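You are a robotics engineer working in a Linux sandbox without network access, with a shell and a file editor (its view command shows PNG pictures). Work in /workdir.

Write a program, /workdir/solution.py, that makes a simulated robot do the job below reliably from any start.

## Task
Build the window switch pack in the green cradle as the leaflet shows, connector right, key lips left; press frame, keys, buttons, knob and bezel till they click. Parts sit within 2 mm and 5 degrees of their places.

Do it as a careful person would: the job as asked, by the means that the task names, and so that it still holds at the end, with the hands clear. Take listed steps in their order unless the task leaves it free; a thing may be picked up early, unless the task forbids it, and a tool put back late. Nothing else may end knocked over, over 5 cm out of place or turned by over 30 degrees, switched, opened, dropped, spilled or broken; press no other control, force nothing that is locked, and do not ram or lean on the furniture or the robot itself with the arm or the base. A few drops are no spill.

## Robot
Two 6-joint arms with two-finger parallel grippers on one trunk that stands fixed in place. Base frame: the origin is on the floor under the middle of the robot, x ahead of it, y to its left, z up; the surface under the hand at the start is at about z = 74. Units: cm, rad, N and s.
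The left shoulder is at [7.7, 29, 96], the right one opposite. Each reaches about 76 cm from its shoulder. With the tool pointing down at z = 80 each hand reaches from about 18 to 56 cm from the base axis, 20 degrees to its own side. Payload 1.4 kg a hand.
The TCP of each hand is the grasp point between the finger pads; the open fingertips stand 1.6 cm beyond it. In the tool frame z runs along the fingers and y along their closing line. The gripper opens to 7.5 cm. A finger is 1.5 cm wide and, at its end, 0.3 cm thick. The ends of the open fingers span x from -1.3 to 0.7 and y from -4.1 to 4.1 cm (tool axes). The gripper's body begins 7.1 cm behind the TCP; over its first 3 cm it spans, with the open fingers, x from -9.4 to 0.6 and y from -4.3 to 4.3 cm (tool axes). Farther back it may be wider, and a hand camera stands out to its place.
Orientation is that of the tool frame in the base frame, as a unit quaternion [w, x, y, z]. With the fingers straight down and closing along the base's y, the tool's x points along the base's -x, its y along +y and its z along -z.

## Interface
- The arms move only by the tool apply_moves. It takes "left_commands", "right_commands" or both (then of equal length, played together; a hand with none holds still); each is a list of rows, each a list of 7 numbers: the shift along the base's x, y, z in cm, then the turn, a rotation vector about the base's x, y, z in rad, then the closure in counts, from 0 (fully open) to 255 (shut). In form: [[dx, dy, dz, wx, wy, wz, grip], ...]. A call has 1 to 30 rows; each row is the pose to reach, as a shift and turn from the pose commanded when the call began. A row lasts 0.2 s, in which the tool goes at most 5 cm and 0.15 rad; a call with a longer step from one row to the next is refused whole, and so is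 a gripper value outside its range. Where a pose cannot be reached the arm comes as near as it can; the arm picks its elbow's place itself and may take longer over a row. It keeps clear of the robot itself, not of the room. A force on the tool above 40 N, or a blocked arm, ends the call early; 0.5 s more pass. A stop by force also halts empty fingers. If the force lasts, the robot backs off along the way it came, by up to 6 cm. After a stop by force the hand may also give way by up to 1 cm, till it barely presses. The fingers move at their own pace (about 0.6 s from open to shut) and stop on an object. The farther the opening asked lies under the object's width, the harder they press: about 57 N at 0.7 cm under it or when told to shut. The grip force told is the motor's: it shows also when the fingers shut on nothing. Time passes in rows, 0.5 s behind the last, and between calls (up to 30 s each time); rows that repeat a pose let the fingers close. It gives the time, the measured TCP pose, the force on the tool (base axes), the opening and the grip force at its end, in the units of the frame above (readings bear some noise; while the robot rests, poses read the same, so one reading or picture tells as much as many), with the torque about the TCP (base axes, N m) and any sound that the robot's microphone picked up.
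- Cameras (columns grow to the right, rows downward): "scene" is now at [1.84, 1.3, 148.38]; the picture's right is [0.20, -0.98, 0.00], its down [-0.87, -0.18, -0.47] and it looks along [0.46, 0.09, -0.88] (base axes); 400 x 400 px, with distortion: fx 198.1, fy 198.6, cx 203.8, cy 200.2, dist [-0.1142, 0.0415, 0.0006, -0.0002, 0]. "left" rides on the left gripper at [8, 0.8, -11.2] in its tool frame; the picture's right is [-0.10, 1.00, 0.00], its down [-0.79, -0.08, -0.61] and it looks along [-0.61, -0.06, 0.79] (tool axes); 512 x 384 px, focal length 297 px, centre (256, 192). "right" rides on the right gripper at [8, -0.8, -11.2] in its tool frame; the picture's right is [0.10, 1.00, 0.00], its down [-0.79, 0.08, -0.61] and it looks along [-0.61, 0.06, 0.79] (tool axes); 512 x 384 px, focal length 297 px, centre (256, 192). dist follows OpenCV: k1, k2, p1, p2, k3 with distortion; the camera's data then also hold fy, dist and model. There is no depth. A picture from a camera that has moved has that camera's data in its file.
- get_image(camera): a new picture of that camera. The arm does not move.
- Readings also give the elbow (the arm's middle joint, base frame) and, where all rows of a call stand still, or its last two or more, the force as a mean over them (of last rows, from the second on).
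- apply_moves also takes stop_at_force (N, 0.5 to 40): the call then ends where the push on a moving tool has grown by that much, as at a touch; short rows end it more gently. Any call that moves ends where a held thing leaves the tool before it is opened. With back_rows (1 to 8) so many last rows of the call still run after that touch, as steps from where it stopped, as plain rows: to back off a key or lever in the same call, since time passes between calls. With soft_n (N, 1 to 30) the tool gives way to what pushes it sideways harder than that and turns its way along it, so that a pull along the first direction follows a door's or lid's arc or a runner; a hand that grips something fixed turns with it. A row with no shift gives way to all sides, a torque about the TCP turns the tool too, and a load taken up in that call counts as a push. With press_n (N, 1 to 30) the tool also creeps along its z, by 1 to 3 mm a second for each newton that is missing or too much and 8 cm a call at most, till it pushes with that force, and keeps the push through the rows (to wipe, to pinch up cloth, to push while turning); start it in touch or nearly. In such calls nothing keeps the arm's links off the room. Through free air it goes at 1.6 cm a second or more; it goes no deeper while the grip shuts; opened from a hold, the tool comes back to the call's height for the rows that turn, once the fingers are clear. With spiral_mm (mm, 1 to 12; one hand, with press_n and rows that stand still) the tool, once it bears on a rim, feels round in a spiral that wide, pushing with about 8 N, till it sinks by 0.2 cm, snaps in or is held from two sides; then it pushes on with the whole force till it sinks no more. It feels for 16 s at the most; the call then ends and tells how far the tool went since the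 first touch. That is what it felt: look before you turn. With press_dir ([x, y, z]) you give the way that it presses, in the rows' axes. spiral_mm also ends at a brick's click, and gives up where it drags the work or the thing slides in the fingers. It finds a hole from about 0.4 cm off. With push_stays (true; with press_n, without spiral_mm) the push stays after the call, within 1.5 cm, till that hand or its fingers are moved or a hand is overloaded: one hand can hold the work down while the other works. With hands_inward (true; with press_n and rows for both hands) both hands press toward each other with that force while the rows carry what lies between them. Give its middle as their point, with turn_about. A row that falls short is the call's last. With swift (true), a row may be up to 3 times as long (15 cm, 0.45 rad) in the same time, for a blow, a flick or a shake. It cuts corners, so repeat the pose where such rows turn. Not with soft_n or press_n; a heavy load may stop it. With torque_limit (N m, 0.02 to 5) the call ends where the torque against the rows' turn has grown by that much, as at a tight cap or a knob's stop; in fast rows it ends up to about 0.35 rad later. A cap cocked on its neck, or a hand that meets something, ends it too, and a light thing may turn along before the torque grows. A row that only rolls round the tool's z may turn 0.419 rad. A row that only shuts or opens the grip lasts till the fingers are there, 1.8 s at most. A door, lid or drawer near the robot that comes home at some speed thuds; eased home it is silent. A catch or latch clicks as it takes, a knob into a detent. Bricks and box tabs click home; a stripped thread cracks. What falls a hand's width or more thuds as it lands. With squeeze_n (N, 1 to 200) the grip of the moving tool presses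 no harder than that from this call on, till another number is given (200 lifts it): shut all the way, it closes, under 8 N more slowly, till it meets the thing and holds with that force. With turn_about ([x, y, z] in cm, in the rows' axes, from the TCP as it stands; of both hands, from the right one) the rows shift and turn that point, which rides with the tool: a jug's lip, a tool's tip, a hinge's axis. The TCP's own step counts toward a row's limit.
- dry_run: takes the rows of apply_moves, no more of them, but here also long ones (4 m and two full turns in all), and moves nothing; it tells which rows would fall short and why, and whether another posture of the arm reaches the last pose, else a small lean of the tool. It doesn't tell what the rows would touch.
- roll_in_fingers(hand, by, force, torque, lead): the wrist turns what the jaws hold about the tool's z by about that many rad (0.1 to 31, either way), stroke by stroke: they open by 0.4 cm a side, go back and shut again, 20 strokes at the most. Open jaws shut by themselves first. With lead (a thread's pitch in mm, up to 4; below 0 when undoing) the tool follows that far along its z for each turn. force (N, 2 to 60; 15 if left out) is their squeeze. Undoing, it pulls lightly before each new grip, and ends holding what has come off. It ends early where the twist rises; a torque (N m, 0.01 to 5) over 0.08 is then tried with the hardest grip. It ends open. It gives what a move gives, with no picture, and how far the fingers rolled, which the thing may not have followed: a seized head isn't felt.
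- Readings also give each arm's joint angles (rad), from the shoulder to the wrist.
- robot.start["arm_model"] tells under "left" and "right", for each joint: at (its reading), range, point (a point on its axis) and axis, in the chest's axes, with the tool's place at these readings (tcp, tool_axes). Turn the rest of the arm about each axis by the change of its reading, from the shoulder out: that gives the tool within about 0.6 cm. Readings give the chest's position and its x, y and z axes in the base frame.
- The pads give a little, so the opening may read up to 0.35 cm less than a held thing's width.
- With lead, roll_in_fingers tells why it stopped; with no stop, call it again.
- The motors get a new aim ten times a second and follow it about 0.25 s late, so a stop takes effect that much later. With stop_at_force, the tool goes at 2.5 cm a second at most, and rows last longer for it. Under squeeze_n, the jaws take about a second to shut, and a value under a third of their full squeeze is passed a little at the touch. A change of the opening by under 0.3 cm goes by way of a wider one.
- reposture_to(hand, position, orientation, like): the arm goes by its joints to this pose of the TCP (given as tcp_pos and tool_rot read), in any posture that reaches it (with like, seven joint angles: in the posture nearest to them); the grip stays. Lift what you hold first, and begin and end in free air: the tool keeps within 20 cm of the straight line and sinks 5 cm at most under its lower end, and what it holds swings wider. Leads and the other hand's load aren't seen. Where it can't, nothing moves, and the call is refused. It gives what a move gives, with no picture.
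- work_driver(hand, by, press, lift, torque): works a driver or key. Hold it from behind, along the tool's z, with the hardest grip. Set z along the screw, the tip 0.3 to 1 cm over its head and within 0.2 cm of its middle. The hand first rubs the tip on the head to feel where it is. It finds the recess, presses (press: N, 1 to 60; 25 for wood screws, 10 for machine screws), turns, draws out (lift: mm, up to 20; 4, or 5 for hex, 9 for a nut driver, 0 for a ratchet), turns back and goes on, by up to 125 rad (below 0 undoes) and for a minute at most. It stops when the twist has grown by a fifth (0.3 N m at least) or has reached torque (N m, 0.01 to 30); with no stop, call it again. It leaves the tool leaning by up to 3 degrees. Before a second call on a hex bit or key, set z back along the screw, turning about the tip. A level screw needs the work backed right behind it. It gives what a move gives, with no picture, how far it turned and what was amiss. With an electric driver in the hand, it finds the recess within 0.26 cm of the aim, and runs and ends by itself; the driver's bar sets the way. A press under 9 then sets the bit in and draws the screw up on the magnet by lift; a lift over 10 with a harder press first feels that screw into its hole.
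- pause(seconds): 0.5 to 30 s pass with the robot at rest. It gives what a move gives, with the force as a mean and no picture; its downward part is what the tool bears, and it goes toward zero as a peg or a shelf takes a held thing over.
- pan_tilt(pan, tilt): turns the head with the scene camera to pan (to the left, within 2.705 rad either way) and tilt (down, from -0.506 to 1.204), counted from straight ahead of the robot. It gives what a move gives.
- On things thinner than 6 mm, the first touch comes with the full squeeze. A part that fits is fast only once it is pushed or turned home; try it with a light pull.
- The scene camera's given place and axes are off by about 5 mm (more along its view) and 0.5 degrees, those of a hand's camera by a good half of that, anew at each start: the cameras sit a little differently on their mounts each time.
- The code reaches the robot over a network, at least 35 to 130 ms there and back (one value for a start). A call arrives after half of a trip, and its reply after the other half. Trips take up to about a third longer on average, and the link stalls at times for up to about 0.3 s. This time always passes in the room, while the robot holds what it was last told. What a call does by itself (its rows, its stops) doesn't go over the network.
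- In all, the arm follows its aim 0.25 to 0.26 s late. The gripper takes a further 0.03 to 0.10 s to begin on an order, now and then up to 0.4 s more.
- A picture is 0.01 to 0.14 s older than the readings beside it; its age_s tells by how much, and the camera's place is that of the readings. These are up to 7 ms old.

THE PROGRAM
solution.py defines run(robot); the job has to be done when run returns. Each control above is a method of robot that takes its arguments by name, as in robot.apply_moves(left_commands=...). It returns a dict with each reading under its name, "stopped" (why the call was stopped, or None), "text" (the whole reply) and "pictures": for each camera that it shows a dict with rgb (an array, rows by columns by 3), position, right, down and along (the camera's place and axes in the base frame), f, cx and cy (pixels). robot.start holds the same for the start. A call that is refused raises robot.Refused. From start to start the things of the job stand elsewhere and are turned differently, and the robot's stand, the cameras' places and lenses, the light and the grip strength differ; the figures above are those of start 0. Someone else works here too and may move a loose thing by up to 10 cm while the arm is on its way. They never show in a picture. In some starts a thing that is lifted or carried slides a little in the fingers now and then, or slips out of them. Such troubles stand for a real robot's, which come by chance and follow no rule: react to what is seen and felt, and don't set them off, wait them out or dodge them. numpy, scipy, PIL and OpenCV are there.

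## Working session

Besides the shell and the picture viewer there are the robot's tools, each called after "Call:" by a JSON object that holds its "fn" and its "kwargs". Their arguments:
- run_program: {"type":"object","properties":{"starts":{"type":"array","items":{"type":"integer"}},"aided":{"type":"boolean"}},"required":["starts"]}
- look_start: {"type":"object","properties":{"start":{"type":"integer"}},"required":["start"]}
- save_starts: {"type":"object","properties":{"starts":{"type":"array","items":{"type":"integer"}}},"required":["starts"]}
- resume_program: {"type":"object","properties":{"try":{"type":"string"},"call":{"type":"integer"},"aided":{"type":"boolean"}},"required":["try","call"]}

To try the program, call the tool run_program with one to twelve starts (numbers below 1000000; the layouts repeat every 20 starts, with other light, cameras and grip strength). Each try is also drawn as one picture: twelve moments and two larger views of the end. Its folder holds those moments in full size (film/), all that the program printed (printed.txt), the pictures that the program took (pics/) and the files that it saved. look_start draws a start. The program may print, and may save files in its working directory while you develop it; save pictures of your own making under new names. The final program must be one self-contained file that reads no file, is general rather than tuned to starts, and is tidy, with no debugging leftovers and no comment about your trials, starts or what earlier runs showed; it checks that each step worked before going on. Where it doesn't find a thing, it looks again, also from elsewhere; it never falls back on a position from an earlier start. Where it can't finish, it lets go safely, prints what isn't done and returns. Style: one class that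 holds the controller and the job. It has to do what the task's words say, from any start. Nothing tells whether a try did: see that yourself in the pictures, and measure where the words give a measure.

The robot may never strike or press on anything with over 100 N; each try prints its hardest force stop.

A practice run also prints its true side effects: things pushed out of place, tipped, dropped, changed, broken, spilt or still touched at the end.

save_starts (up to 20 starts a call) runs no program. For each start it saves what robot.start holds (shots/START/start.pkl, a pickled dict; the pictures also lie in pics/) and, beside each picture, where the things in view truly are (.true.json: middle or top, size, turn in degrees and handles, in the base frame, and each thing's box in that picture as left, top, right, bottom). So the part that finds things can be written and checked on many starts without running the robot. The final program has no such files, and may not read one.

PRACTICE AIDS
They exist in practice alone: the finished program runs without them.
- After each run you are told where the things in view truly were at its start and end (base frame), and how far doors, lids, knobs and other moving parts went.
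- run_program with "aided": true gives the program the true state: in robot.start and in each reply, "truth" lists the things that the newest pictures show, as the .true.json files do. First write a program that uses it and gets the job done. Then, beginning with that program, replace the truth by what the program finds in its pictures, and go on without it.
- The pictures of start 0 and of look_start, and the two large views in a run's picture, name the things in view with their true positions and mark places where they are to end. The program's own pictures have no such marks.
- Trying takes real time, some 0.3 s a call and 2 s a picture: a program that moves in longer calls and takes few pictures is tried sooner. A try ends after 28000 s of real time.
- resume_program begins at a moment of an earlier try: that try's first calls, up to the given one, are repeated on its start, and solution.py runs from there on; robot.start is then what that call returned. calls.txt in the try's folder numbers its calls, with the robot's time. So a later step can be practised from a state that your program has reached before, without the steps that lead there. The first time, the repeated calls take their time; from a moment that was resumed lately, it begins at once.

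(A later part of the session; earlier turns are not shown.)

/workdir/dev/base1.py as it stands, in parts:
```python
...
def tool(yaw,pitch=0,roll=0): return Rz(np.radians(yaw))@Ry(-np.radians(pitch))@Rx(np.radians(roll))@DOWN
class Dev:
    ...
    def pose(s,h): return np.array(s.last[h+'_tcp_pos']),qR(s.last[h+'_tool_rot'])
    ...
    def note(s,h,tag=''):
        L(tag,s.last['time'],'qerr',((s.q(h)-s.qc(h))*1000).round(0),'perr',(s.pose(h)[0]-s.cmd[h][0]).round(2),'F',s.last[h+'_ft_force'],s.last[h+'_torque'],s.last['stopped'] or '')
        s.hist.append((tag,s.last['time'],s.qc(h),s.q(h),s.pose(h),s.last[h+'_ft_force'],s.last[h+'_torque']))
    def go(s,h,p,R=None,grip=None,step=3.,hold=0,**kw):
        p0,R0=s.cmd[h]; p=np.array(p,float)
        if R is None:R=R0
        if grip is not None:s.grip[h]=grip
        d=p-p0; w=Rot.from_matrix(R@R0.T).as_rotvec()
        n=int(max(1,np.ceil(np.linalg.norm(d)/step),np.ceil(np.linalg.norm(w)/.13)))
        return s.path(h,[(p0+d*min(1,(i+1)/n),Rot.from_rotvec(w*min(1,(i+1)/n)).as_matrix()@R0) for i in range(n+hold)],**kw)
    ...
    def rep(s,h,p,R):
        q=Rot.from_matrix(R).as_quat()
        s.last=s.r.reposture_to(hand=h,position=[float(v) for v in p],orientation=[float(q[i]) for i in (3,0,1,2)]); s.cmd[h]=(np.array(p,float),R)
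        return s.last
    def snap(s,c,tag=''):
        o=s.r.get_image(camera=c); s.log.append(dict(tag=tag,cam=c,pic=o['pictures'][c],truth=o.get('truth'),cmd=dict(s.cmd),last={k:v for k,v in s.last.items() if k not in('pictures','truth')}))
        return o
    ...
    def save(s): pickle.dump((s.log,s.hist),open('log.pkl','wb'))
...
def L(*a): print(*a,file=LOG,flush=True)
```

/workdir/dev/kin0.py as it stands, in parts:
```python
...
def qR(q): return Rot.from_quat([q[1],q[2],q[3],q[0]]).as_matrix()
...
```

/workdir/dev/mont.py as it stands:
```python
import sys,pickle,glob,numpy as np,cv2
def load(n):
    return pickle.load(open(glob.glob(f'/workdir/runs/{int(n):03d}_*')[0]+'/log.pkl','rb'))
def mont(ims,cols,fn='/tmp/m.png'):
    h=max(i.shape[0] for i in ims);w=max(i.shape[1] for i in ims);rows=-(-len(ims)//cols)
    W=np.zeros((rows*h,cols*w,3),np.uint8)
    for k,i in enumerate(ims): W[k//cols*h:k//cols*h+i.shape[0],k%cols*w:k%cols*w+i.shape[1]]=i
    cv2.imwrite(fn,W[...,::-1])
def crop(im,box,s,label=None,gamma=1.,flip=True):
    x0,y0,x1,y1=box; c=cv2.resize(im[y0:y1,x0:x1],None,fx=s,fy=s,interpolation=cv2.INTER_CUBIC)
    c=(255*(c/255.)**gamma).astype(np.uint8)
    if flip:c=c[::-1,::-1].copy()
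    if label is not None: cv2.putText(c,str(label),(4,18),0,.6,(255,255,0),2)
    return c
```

View /tmp/m.png

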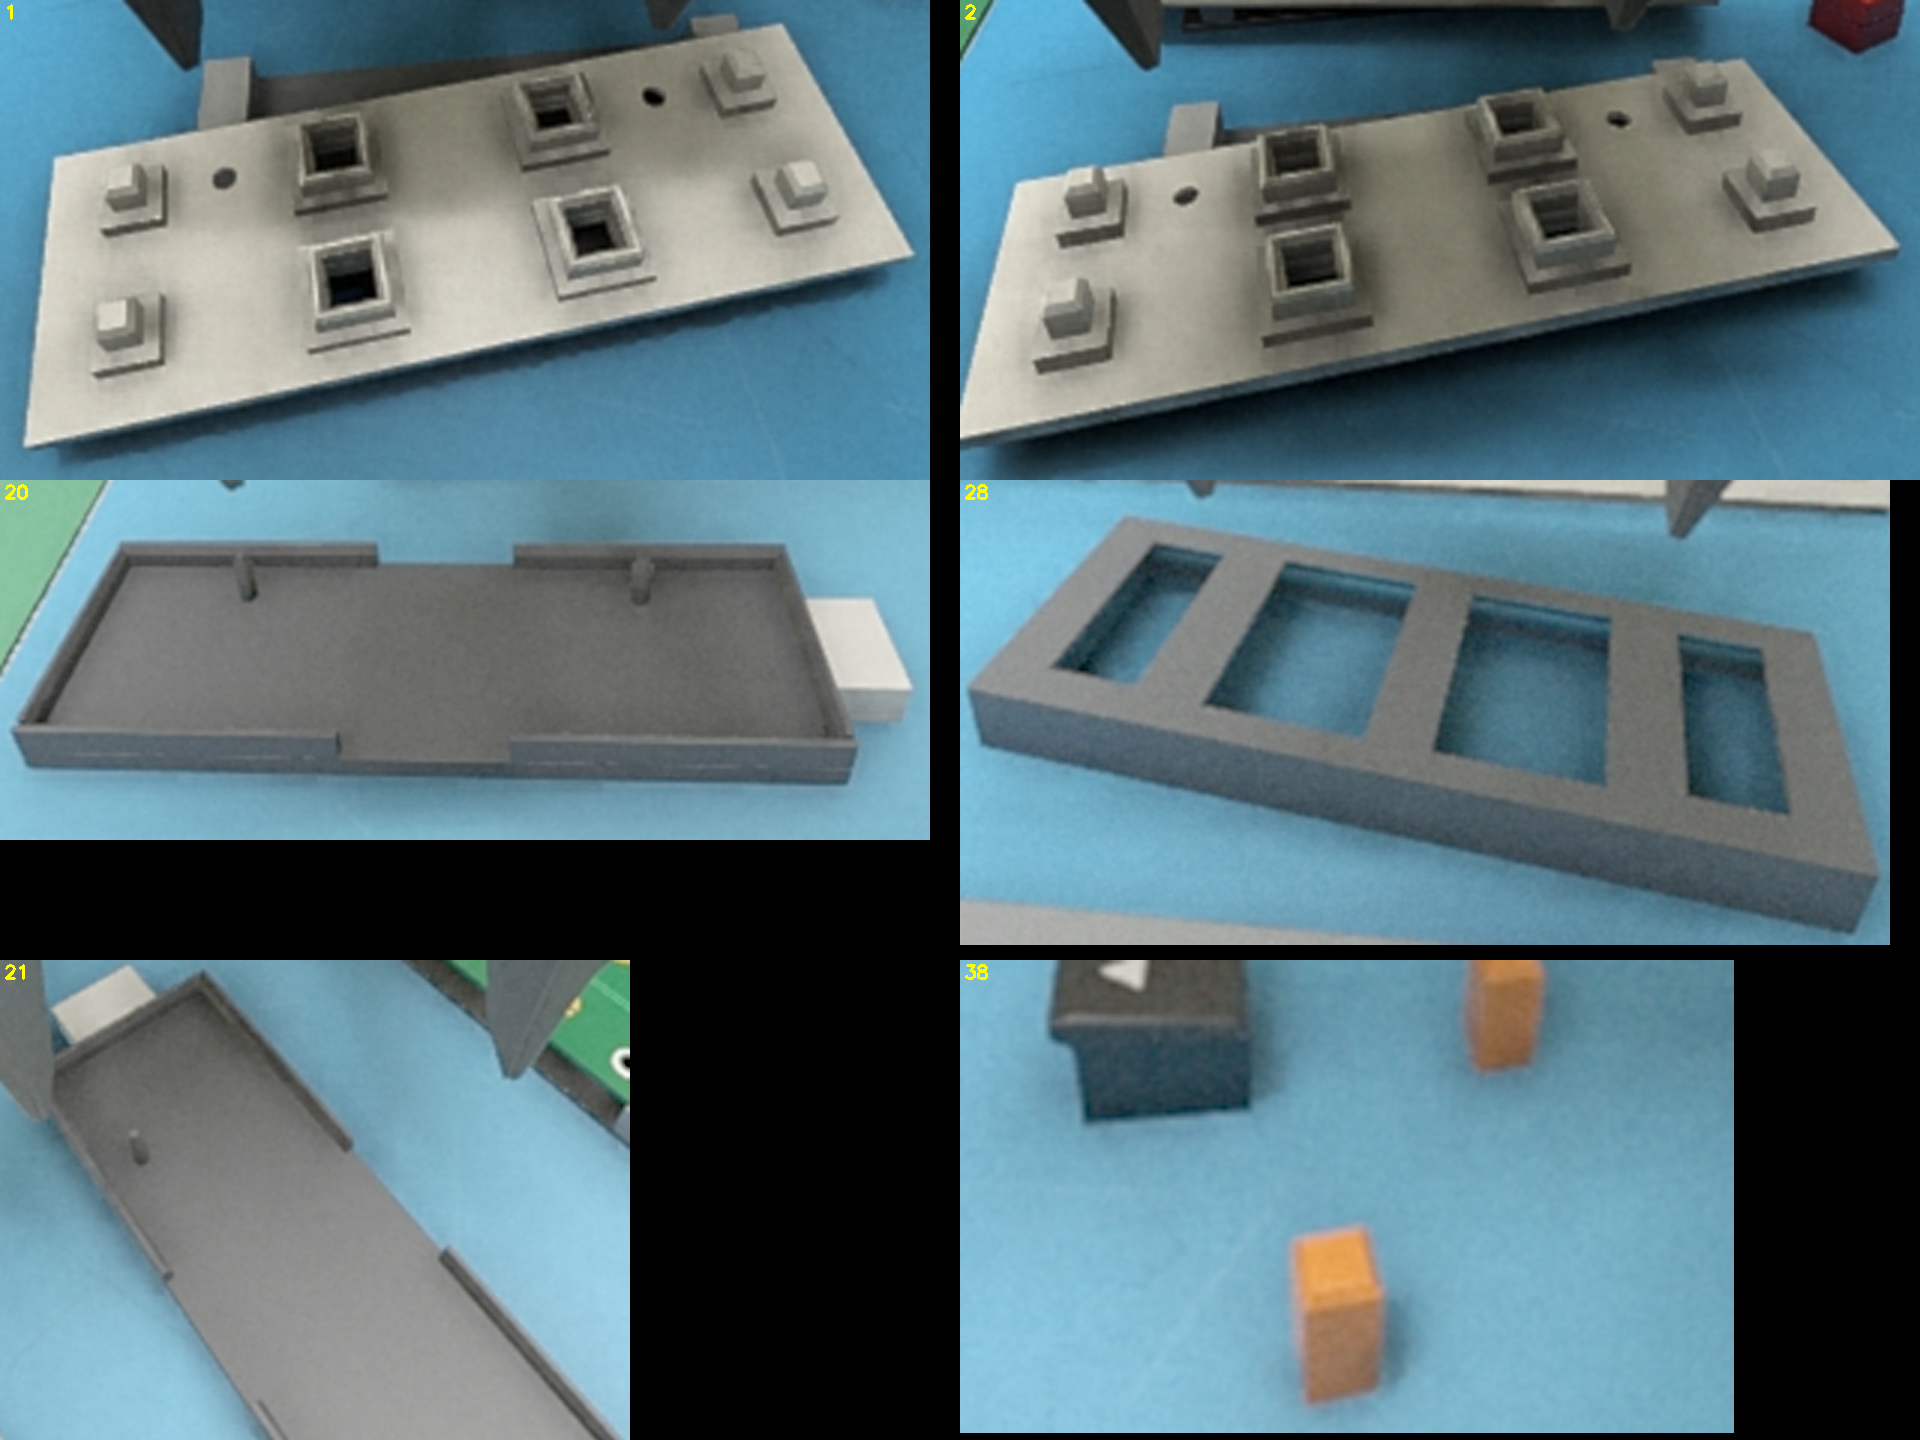

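```bash
cd /workdir/dev; cat > rect0.py <<'EOF'
from mont import *
def rect(pic,c,yaw,w,h,s,gamma=.7):
    a=np.radians(yaw);ex=np.array([np.cos(a),np.sin(a),0]);ey=np.array([-np.sin(a),np.cos(a),0])
    X,Y=np.meshgrid((np.arange(w*s)-w*s/2)/s,-(np.arange(h*s)-h*s/2)/s)
    P=np.array(c)+X[...,None]*ex+Y[...,None]*ey-pic['position']
    z=P@pic['along'];u=P@pic['right']/z*pic['f']+pic['cx']-.5;v=P@pic['down']/z*pic['f']+pic['cy']-.5
    im=cv2.remap(pic['rgb'],u.astype('f'),v.astype('f'),cv2.INTER_CUBIC); im=(255*(im/255.)**gamma).astype(np.uint8)
    for x in range(-int(w/2),int(w/2)+1):
        for y in range(-int(h/2),int(h/2)+1):
            cv2.circle(im,(int(x*s+w*s/2),int(h*s/2-y*s)),3 if x%5==0 and y==0 else 1,(255,0,0),-1)
    return im
if __name__=='__main__':
    log,_=load(5)
    mont([rect(log[i]['pic'],c,y,20,h,48) for i,c,y,h in [(0,(28.1,12,75.7),-84,8),(7,(36.6,11.3,75.55),-99,8),(14,(46,11.3,75.5),-90,8),(20,(55.8,13.3,74.9),-94,8),(28,(55.9,-13.7,75.5),-98,10),(23,(45,-11,74.8),-90,11)]],2)
EOF
python3 rect0.py
cat > e4.py <<'EOF'
def run(robot):
    d=Dev(robot)
    d.go('left',[22,30,100],tool(0))
    h='right'
    d.rep(h,[38,-28,81],tool(0,-5))
    for g in (0,60,120,170,210,240,255):
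        d.go(h,d.cmd[h][0],grip=g,hold=1); L(g,d.last[h+'_finger_gap'],d.last[h+'_grip_force'],d.last['time'],d.pose(h)[0]); d.snap(h,'g%d'%g)
    d.go(h,[34,-22,97],tool(70,30),grip=0)
    d.go(h,[37,-6,95],tool(90,60),hold=2)
    h='left'
    for g,p,R in [(255,[38,3,85],tool(0,0)),(0,[38,6,85],tool(0,0)),(255,[38,12,82],tool(0,0)),(255,[38,12,84],tool(0,40)),(255,[38,5,86],tool(-90,50)),(200,[38,3,88],tool(-90,80)),(200,[38,5,85],tool(-45,20))]:
        d.go(h,p,R,grip=g,hold=3); d.note(h); d.snap('right','o'); d.snap('left','o')
    d.snap('scene')
    d.save()
EOF
cat kin0.py base1.py e4.py > ../solution.py
```

```text
(no output)
```

View /tmp/m.png

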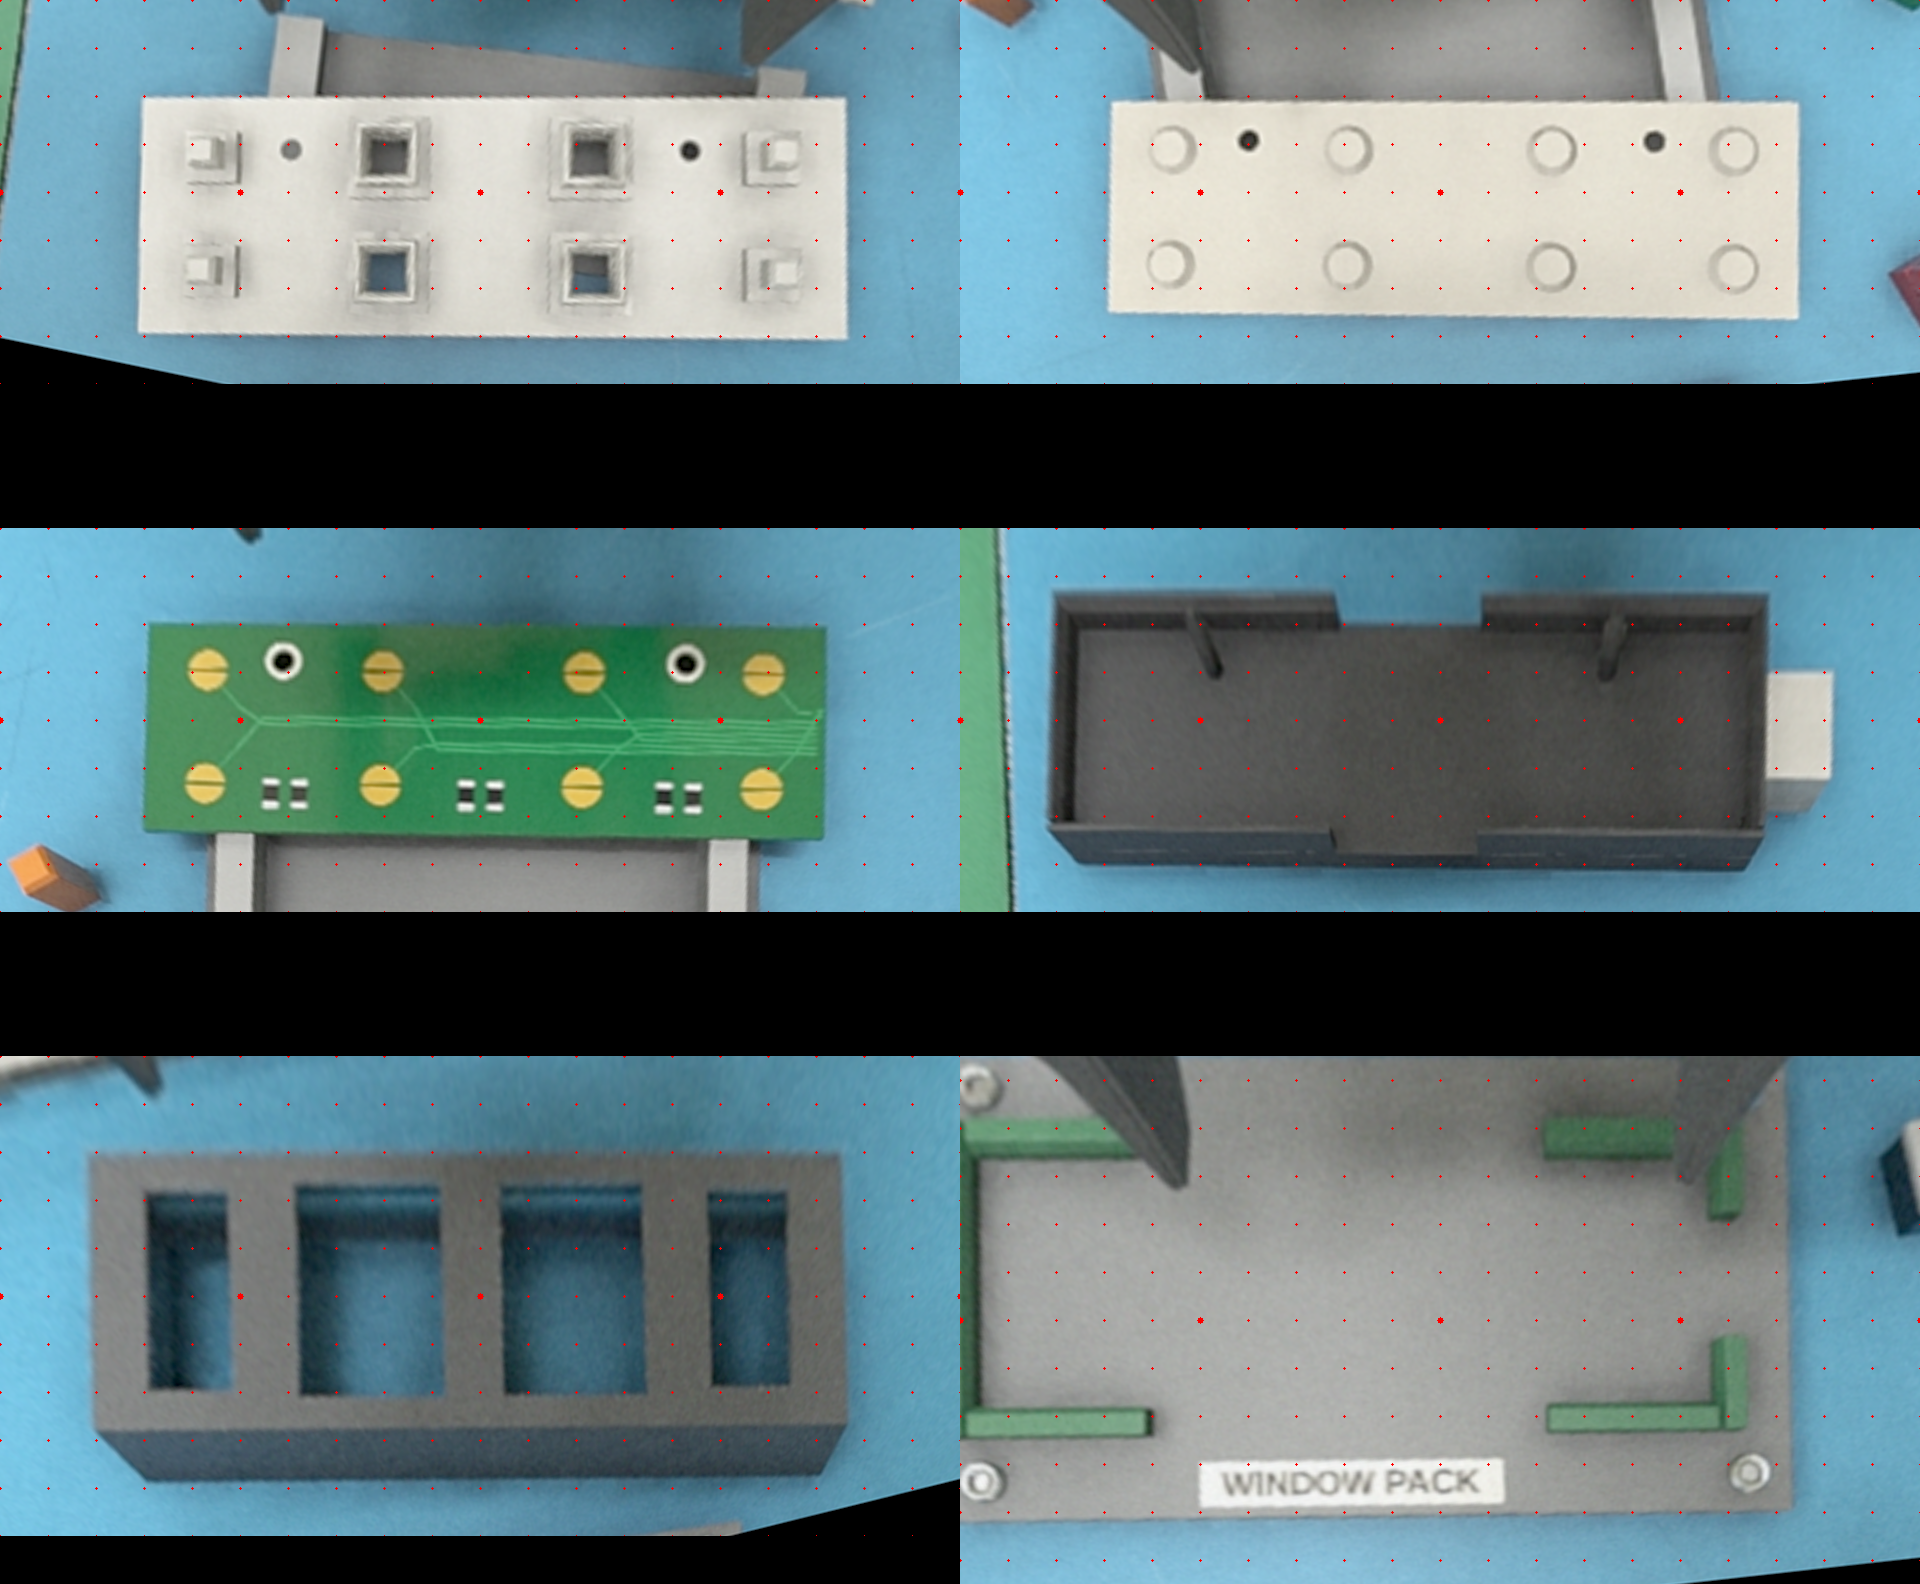

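Call:
{"fn": "run_program", "kwargs": {"starts": [1], "aided": true}}

```text
start 1: the program ran to its end; ended at 37 s after 40 calls; force stops 0; side effects: none; picture: runs/006_start1/film.png
truly, at the start (base frame, cm): dark grey housing middle [55.8, 13.3, 74.9], turned -94.0 degrees; green circuit board middle [46.0, 11.3, 75.4], turned -90.0 degrees; silicone key pad middle [36.6, 11.3, 75.5], turned -99.0 degrees; orange pusher middle [42.8, 20.5, 75.0], turned 120.0 degrees; orange pusher middle [33.4, -21.7, 75.0], turned 154.0 degrees; orange pusher middle [35.6, -26.1, 75.0], turned 153.0 degrees; orange pusher middle [52.7, -29.1, 75.0], turned -58.0 degrees; white guide frame middle [28.1, 12.0, 75.7], turned -84.0 degrees; silver window key middle [48.3, -22.1, 74.9], turned -78.0 degrees; silver window key middle [48.8, -30.5, 74.9], turned -74.0 degrees; black window key middle [38.3, -22.3, 74.9], turned -122.0 degrees; black window key middle [37.3, -34.7, 74.9], turned -114.0 degrees; red push button middle [33.6, 1.1, 74.7], turned -158.0 degrees; blue push button middle [32.3, -30.2, 74.7], turned -154.0 degrees; green push button middle [40.5, 0.7, 74.7], turned -128.0 degrees; black mirror knob middle [27.1, -0.2, 75.0], turned 138.0 degrees
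truly, at the end (base frame, cm): dark grey housing middle [55.8, 13.3, 74.9], turned -94.0 degrees; green circuit board middle [46.0, 11.3, 75.4], turned -90.0 degrees; silicone key pad middle [36.6, 11.3, 75.5], turned -99.0 degrees; orange pusher middle [42.8, 20.5, 75.0], turned 120.0 degrees; orange pusher middle [33.4, -21.7, 75.0], turned 154.0 degrees; orange pusher middle [35.6, -26.1, 75.0], turned 153.0 degrees; white guide frame middle [28.1, 12.0, 75.7], turned -84.0 degrees; silver window key middle [48.3, -22.1, 74.9], turned -78.0 degrees; silver window key middle [48.8, -30.5, 74.9], turned -74.0 degrees; black window key middle [38.3, -22.3, 74.9], turned -122.0 degrees; black window key middle [37.3, -34.7, 74.9], turned -114.0 degrees; red push button middle [33.6, 1.1, 74.7], turned -158.0 degrees; blue push button middle [32.3, -30.2, 74.7], turned -154.0 degrees; green push button middle [40.5, 0.7, 74.7], turned -128.0 degrees; black mirror knob middle [27.1, -0.2, 75.0], turned 138.0 degrees; grey trim bezel middle [55.9, -13.7, 74.7], turned -98.0 degrees
```

```bash
cd /workdir/dev; cat ../runs/006*/log.txt; python3 -c "
from mont import *
log,_=load(6)
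I=lambda i:log[i]['pic']['rgb']
mont([crop(I(i),(0,0,512,384),1.25,i,.6) for i in (0,3,6,7,9,11,15,17,19)],3)"
```

```text
0 7.5 0.1 4.3 [ 37.39 -28.18  80.93]
60 5.7 0.1 5.8 [ 37.4  -28.17  80.94]
120 4.0 0.1 7.1 [ 37.43 -28.16  80.93]
170 2.5 0.1 8.4 [ 37.44 -28.19  80.94]
210 1.3 0.0 9.7 [ 37.46 -28.15  80.94]
240 0.4 0.1 10.9 [ 37.48 -28.17  80.95]
255 0.0 39.0 12.5 [ 37.57 -28.19  80.93]
 21.2 qerr [ -4. -25.  25. -13.  -4. -13.] perr [0.01 0.23 0.47] F [-4.4, 4.2, -1.3] [-0.04, -0.01, -0.07] 
 22.9 qerr [ 0. 17.  6.  5. -4.  7.] perr [-0.41  0.18 -0.74] F [3.4, -2.5, -0.8] [0.02, 0.05, 0.07] 
 24.8 qerr [ 2. 25. -7. 10.  0.  5.] perr [-0.38  0.07 -0.73] F [3.9, -1.8, -1.5] [0.03, 0.04, 0.07] 
 27.4 qerr [ -3.  18. -12.  23. -11.  -5.] perr [-0.2   0.09 -0.5 ] F [1.9, -1.4, -1.4] [0.02, 0.08, -0.03] 
 31.3 qerr [  7. -21.  21. -22.  15.  13.] perr [-0.13  0.02  0.23] F [-4.3, 1.2, 0.8] [0.05, -0.02, 0.02] 
 33.7 qerr [  5. -22.  -8.  31.  14. -19.] perr [ 0.2  -0.14  0.54] F [0.3, -0.4, 1.9] [0.06, 0.01, 0.04] 
 37.1 qerr [ -7. -20.  14. -13. -10. -11.] perr [0.08 0.1  0.4 ] F [-3.4, 3.1, 0.2] [-0.05, -0.02, -0.09] 
```

View /tmp/m.png

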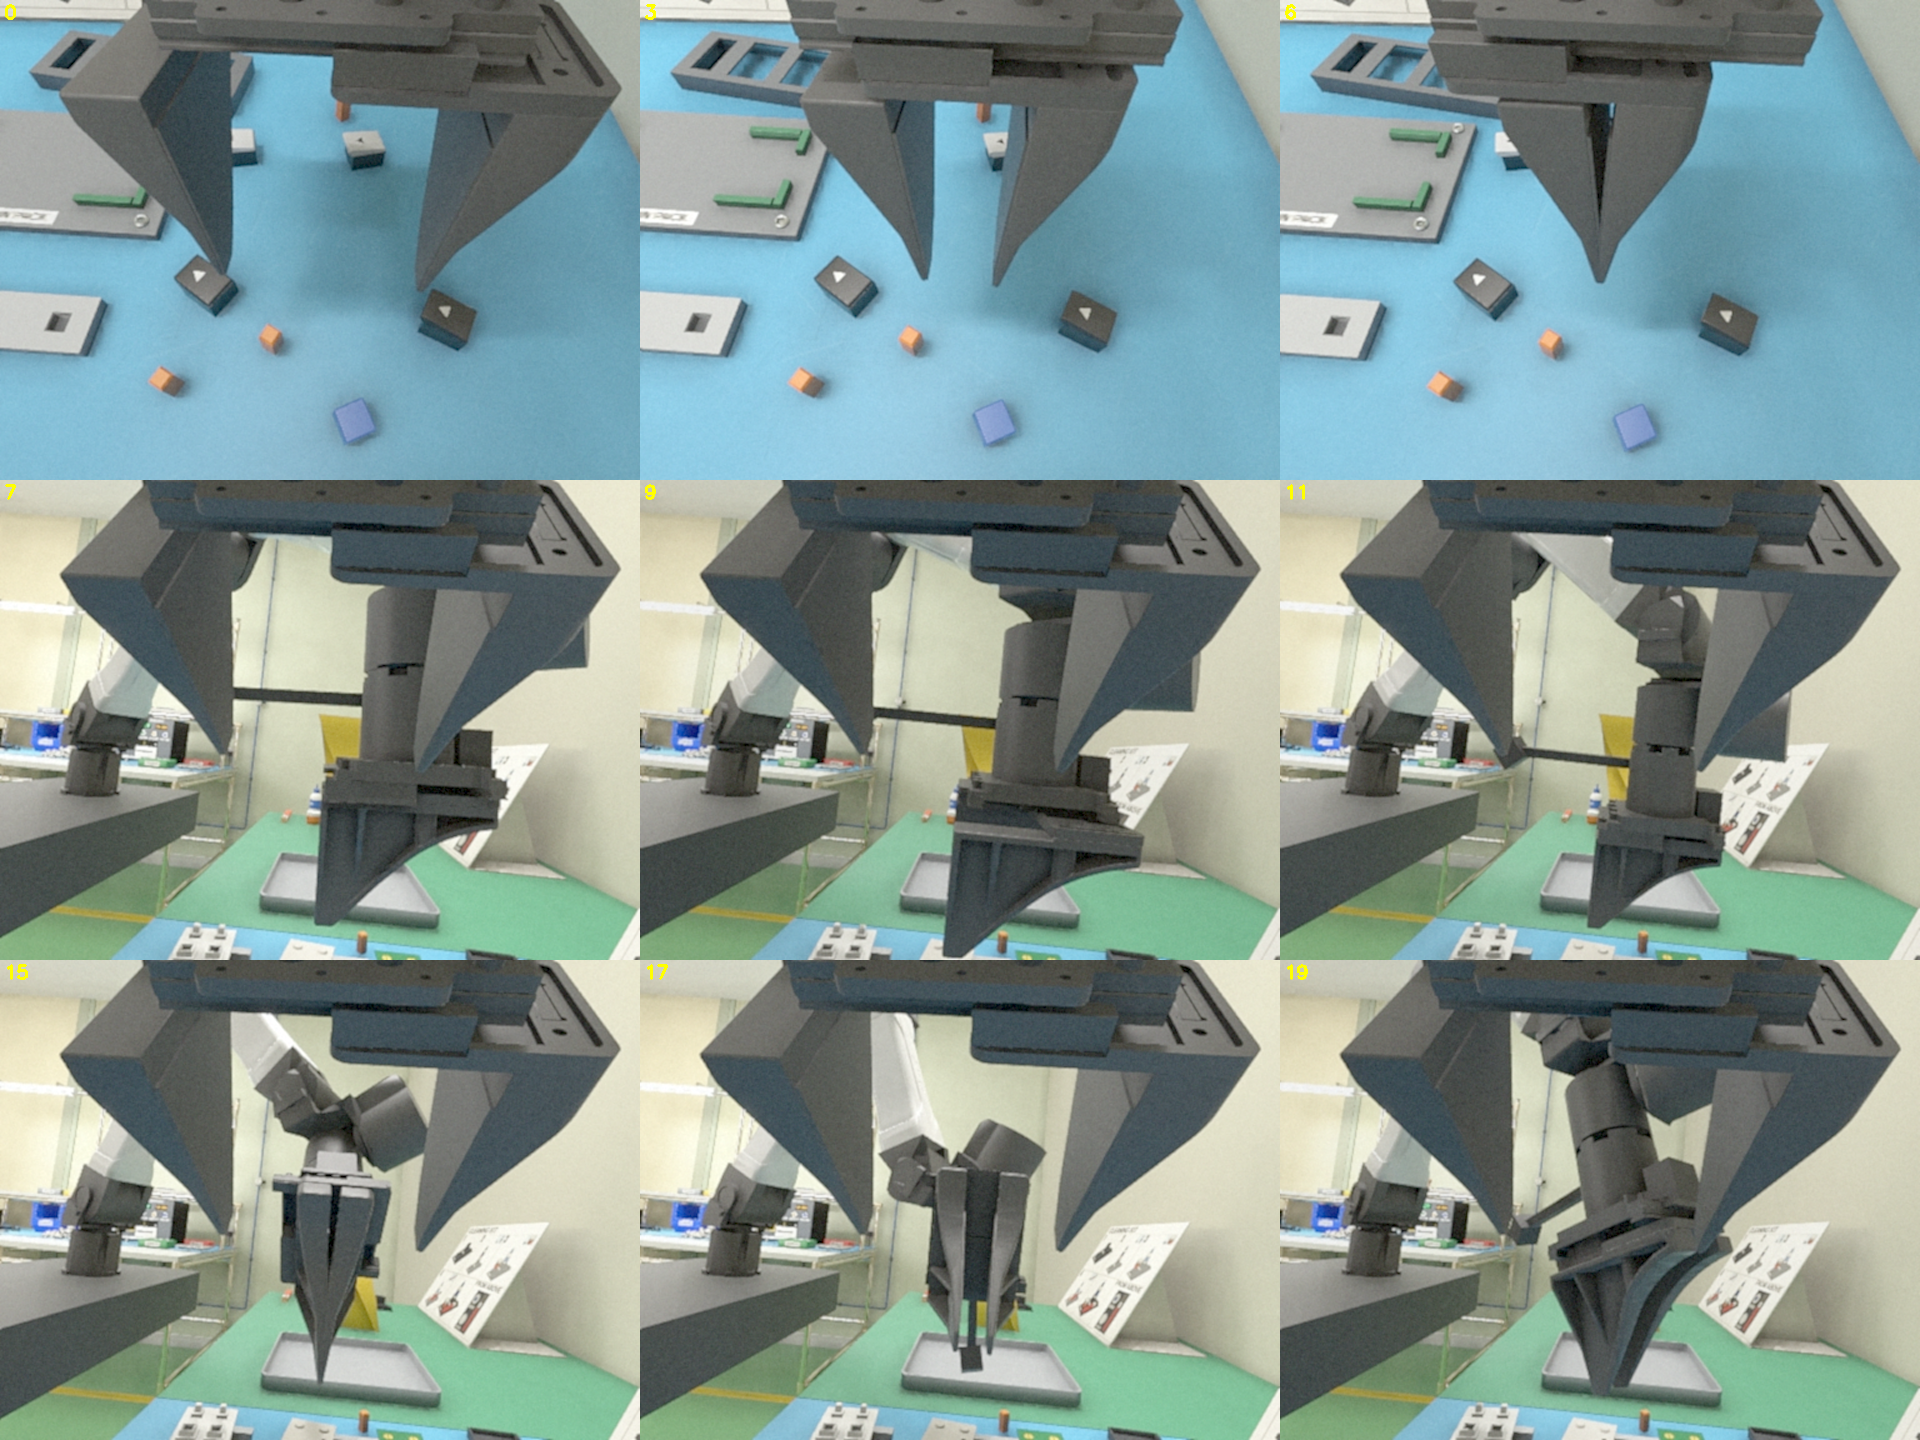

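```bash
cd /workdir/dev; cat > fing.py <<'EOF'
from mont import *
from kin0 import *
log,_=load(6)
def plane(l,h,o,ex,ey,w,hh,s):
    pic=l['pic'];p=np.array(l['last'][h+'_tcp_pos']);R=qR(l['last'][h+'_tool_rot'])
    X,Y=np.meshgrid((np.arange(w*s)-w*s/2)/s,(np.arange(hh*s)-hh*s/2)/s)
    P=(np.array(o)+X[...,None]*np.array(ex)+Y[...,None]*np.array(ey))@R.T+p-pic['position']
    z=P@pic['along'];u=P@pic['right']/z*pic['f']+pic['cx']-.5;v=P@pic['down']/z*pic['f']+pic['cy']-.5
    im=cv2.remap(pic['rgb'],u.astype('f'),v.astype('f'),cv2.INTER_CUBIC); im=(255*(im/255.)**.5).astype(np.uint8)
    for x in range(-int(w/2),int(w/2)+1):
        for y in range(-int(hh/2),int(hh/2)+1):
            cv2.circle(im,(int(x*s+w*s/2),int(hh*s/2-y*s)),4 if x==0 and y==0 else 2,(255,0,0),-1)
    return im
mont([plane(log[7],'left',(-4,0,-3),(1,0,0),(0,0,1),12,12,52),plane(log[3],'right',(.5,0,-3),(0,1,0),(0,0,1),12,12,52),plane(log[0],'right',(-4,3.75,-3),(1,0,0),(0,0,1),12,12,52)],3)
EOF
python3 fing.py
```

```text
(no output)
```

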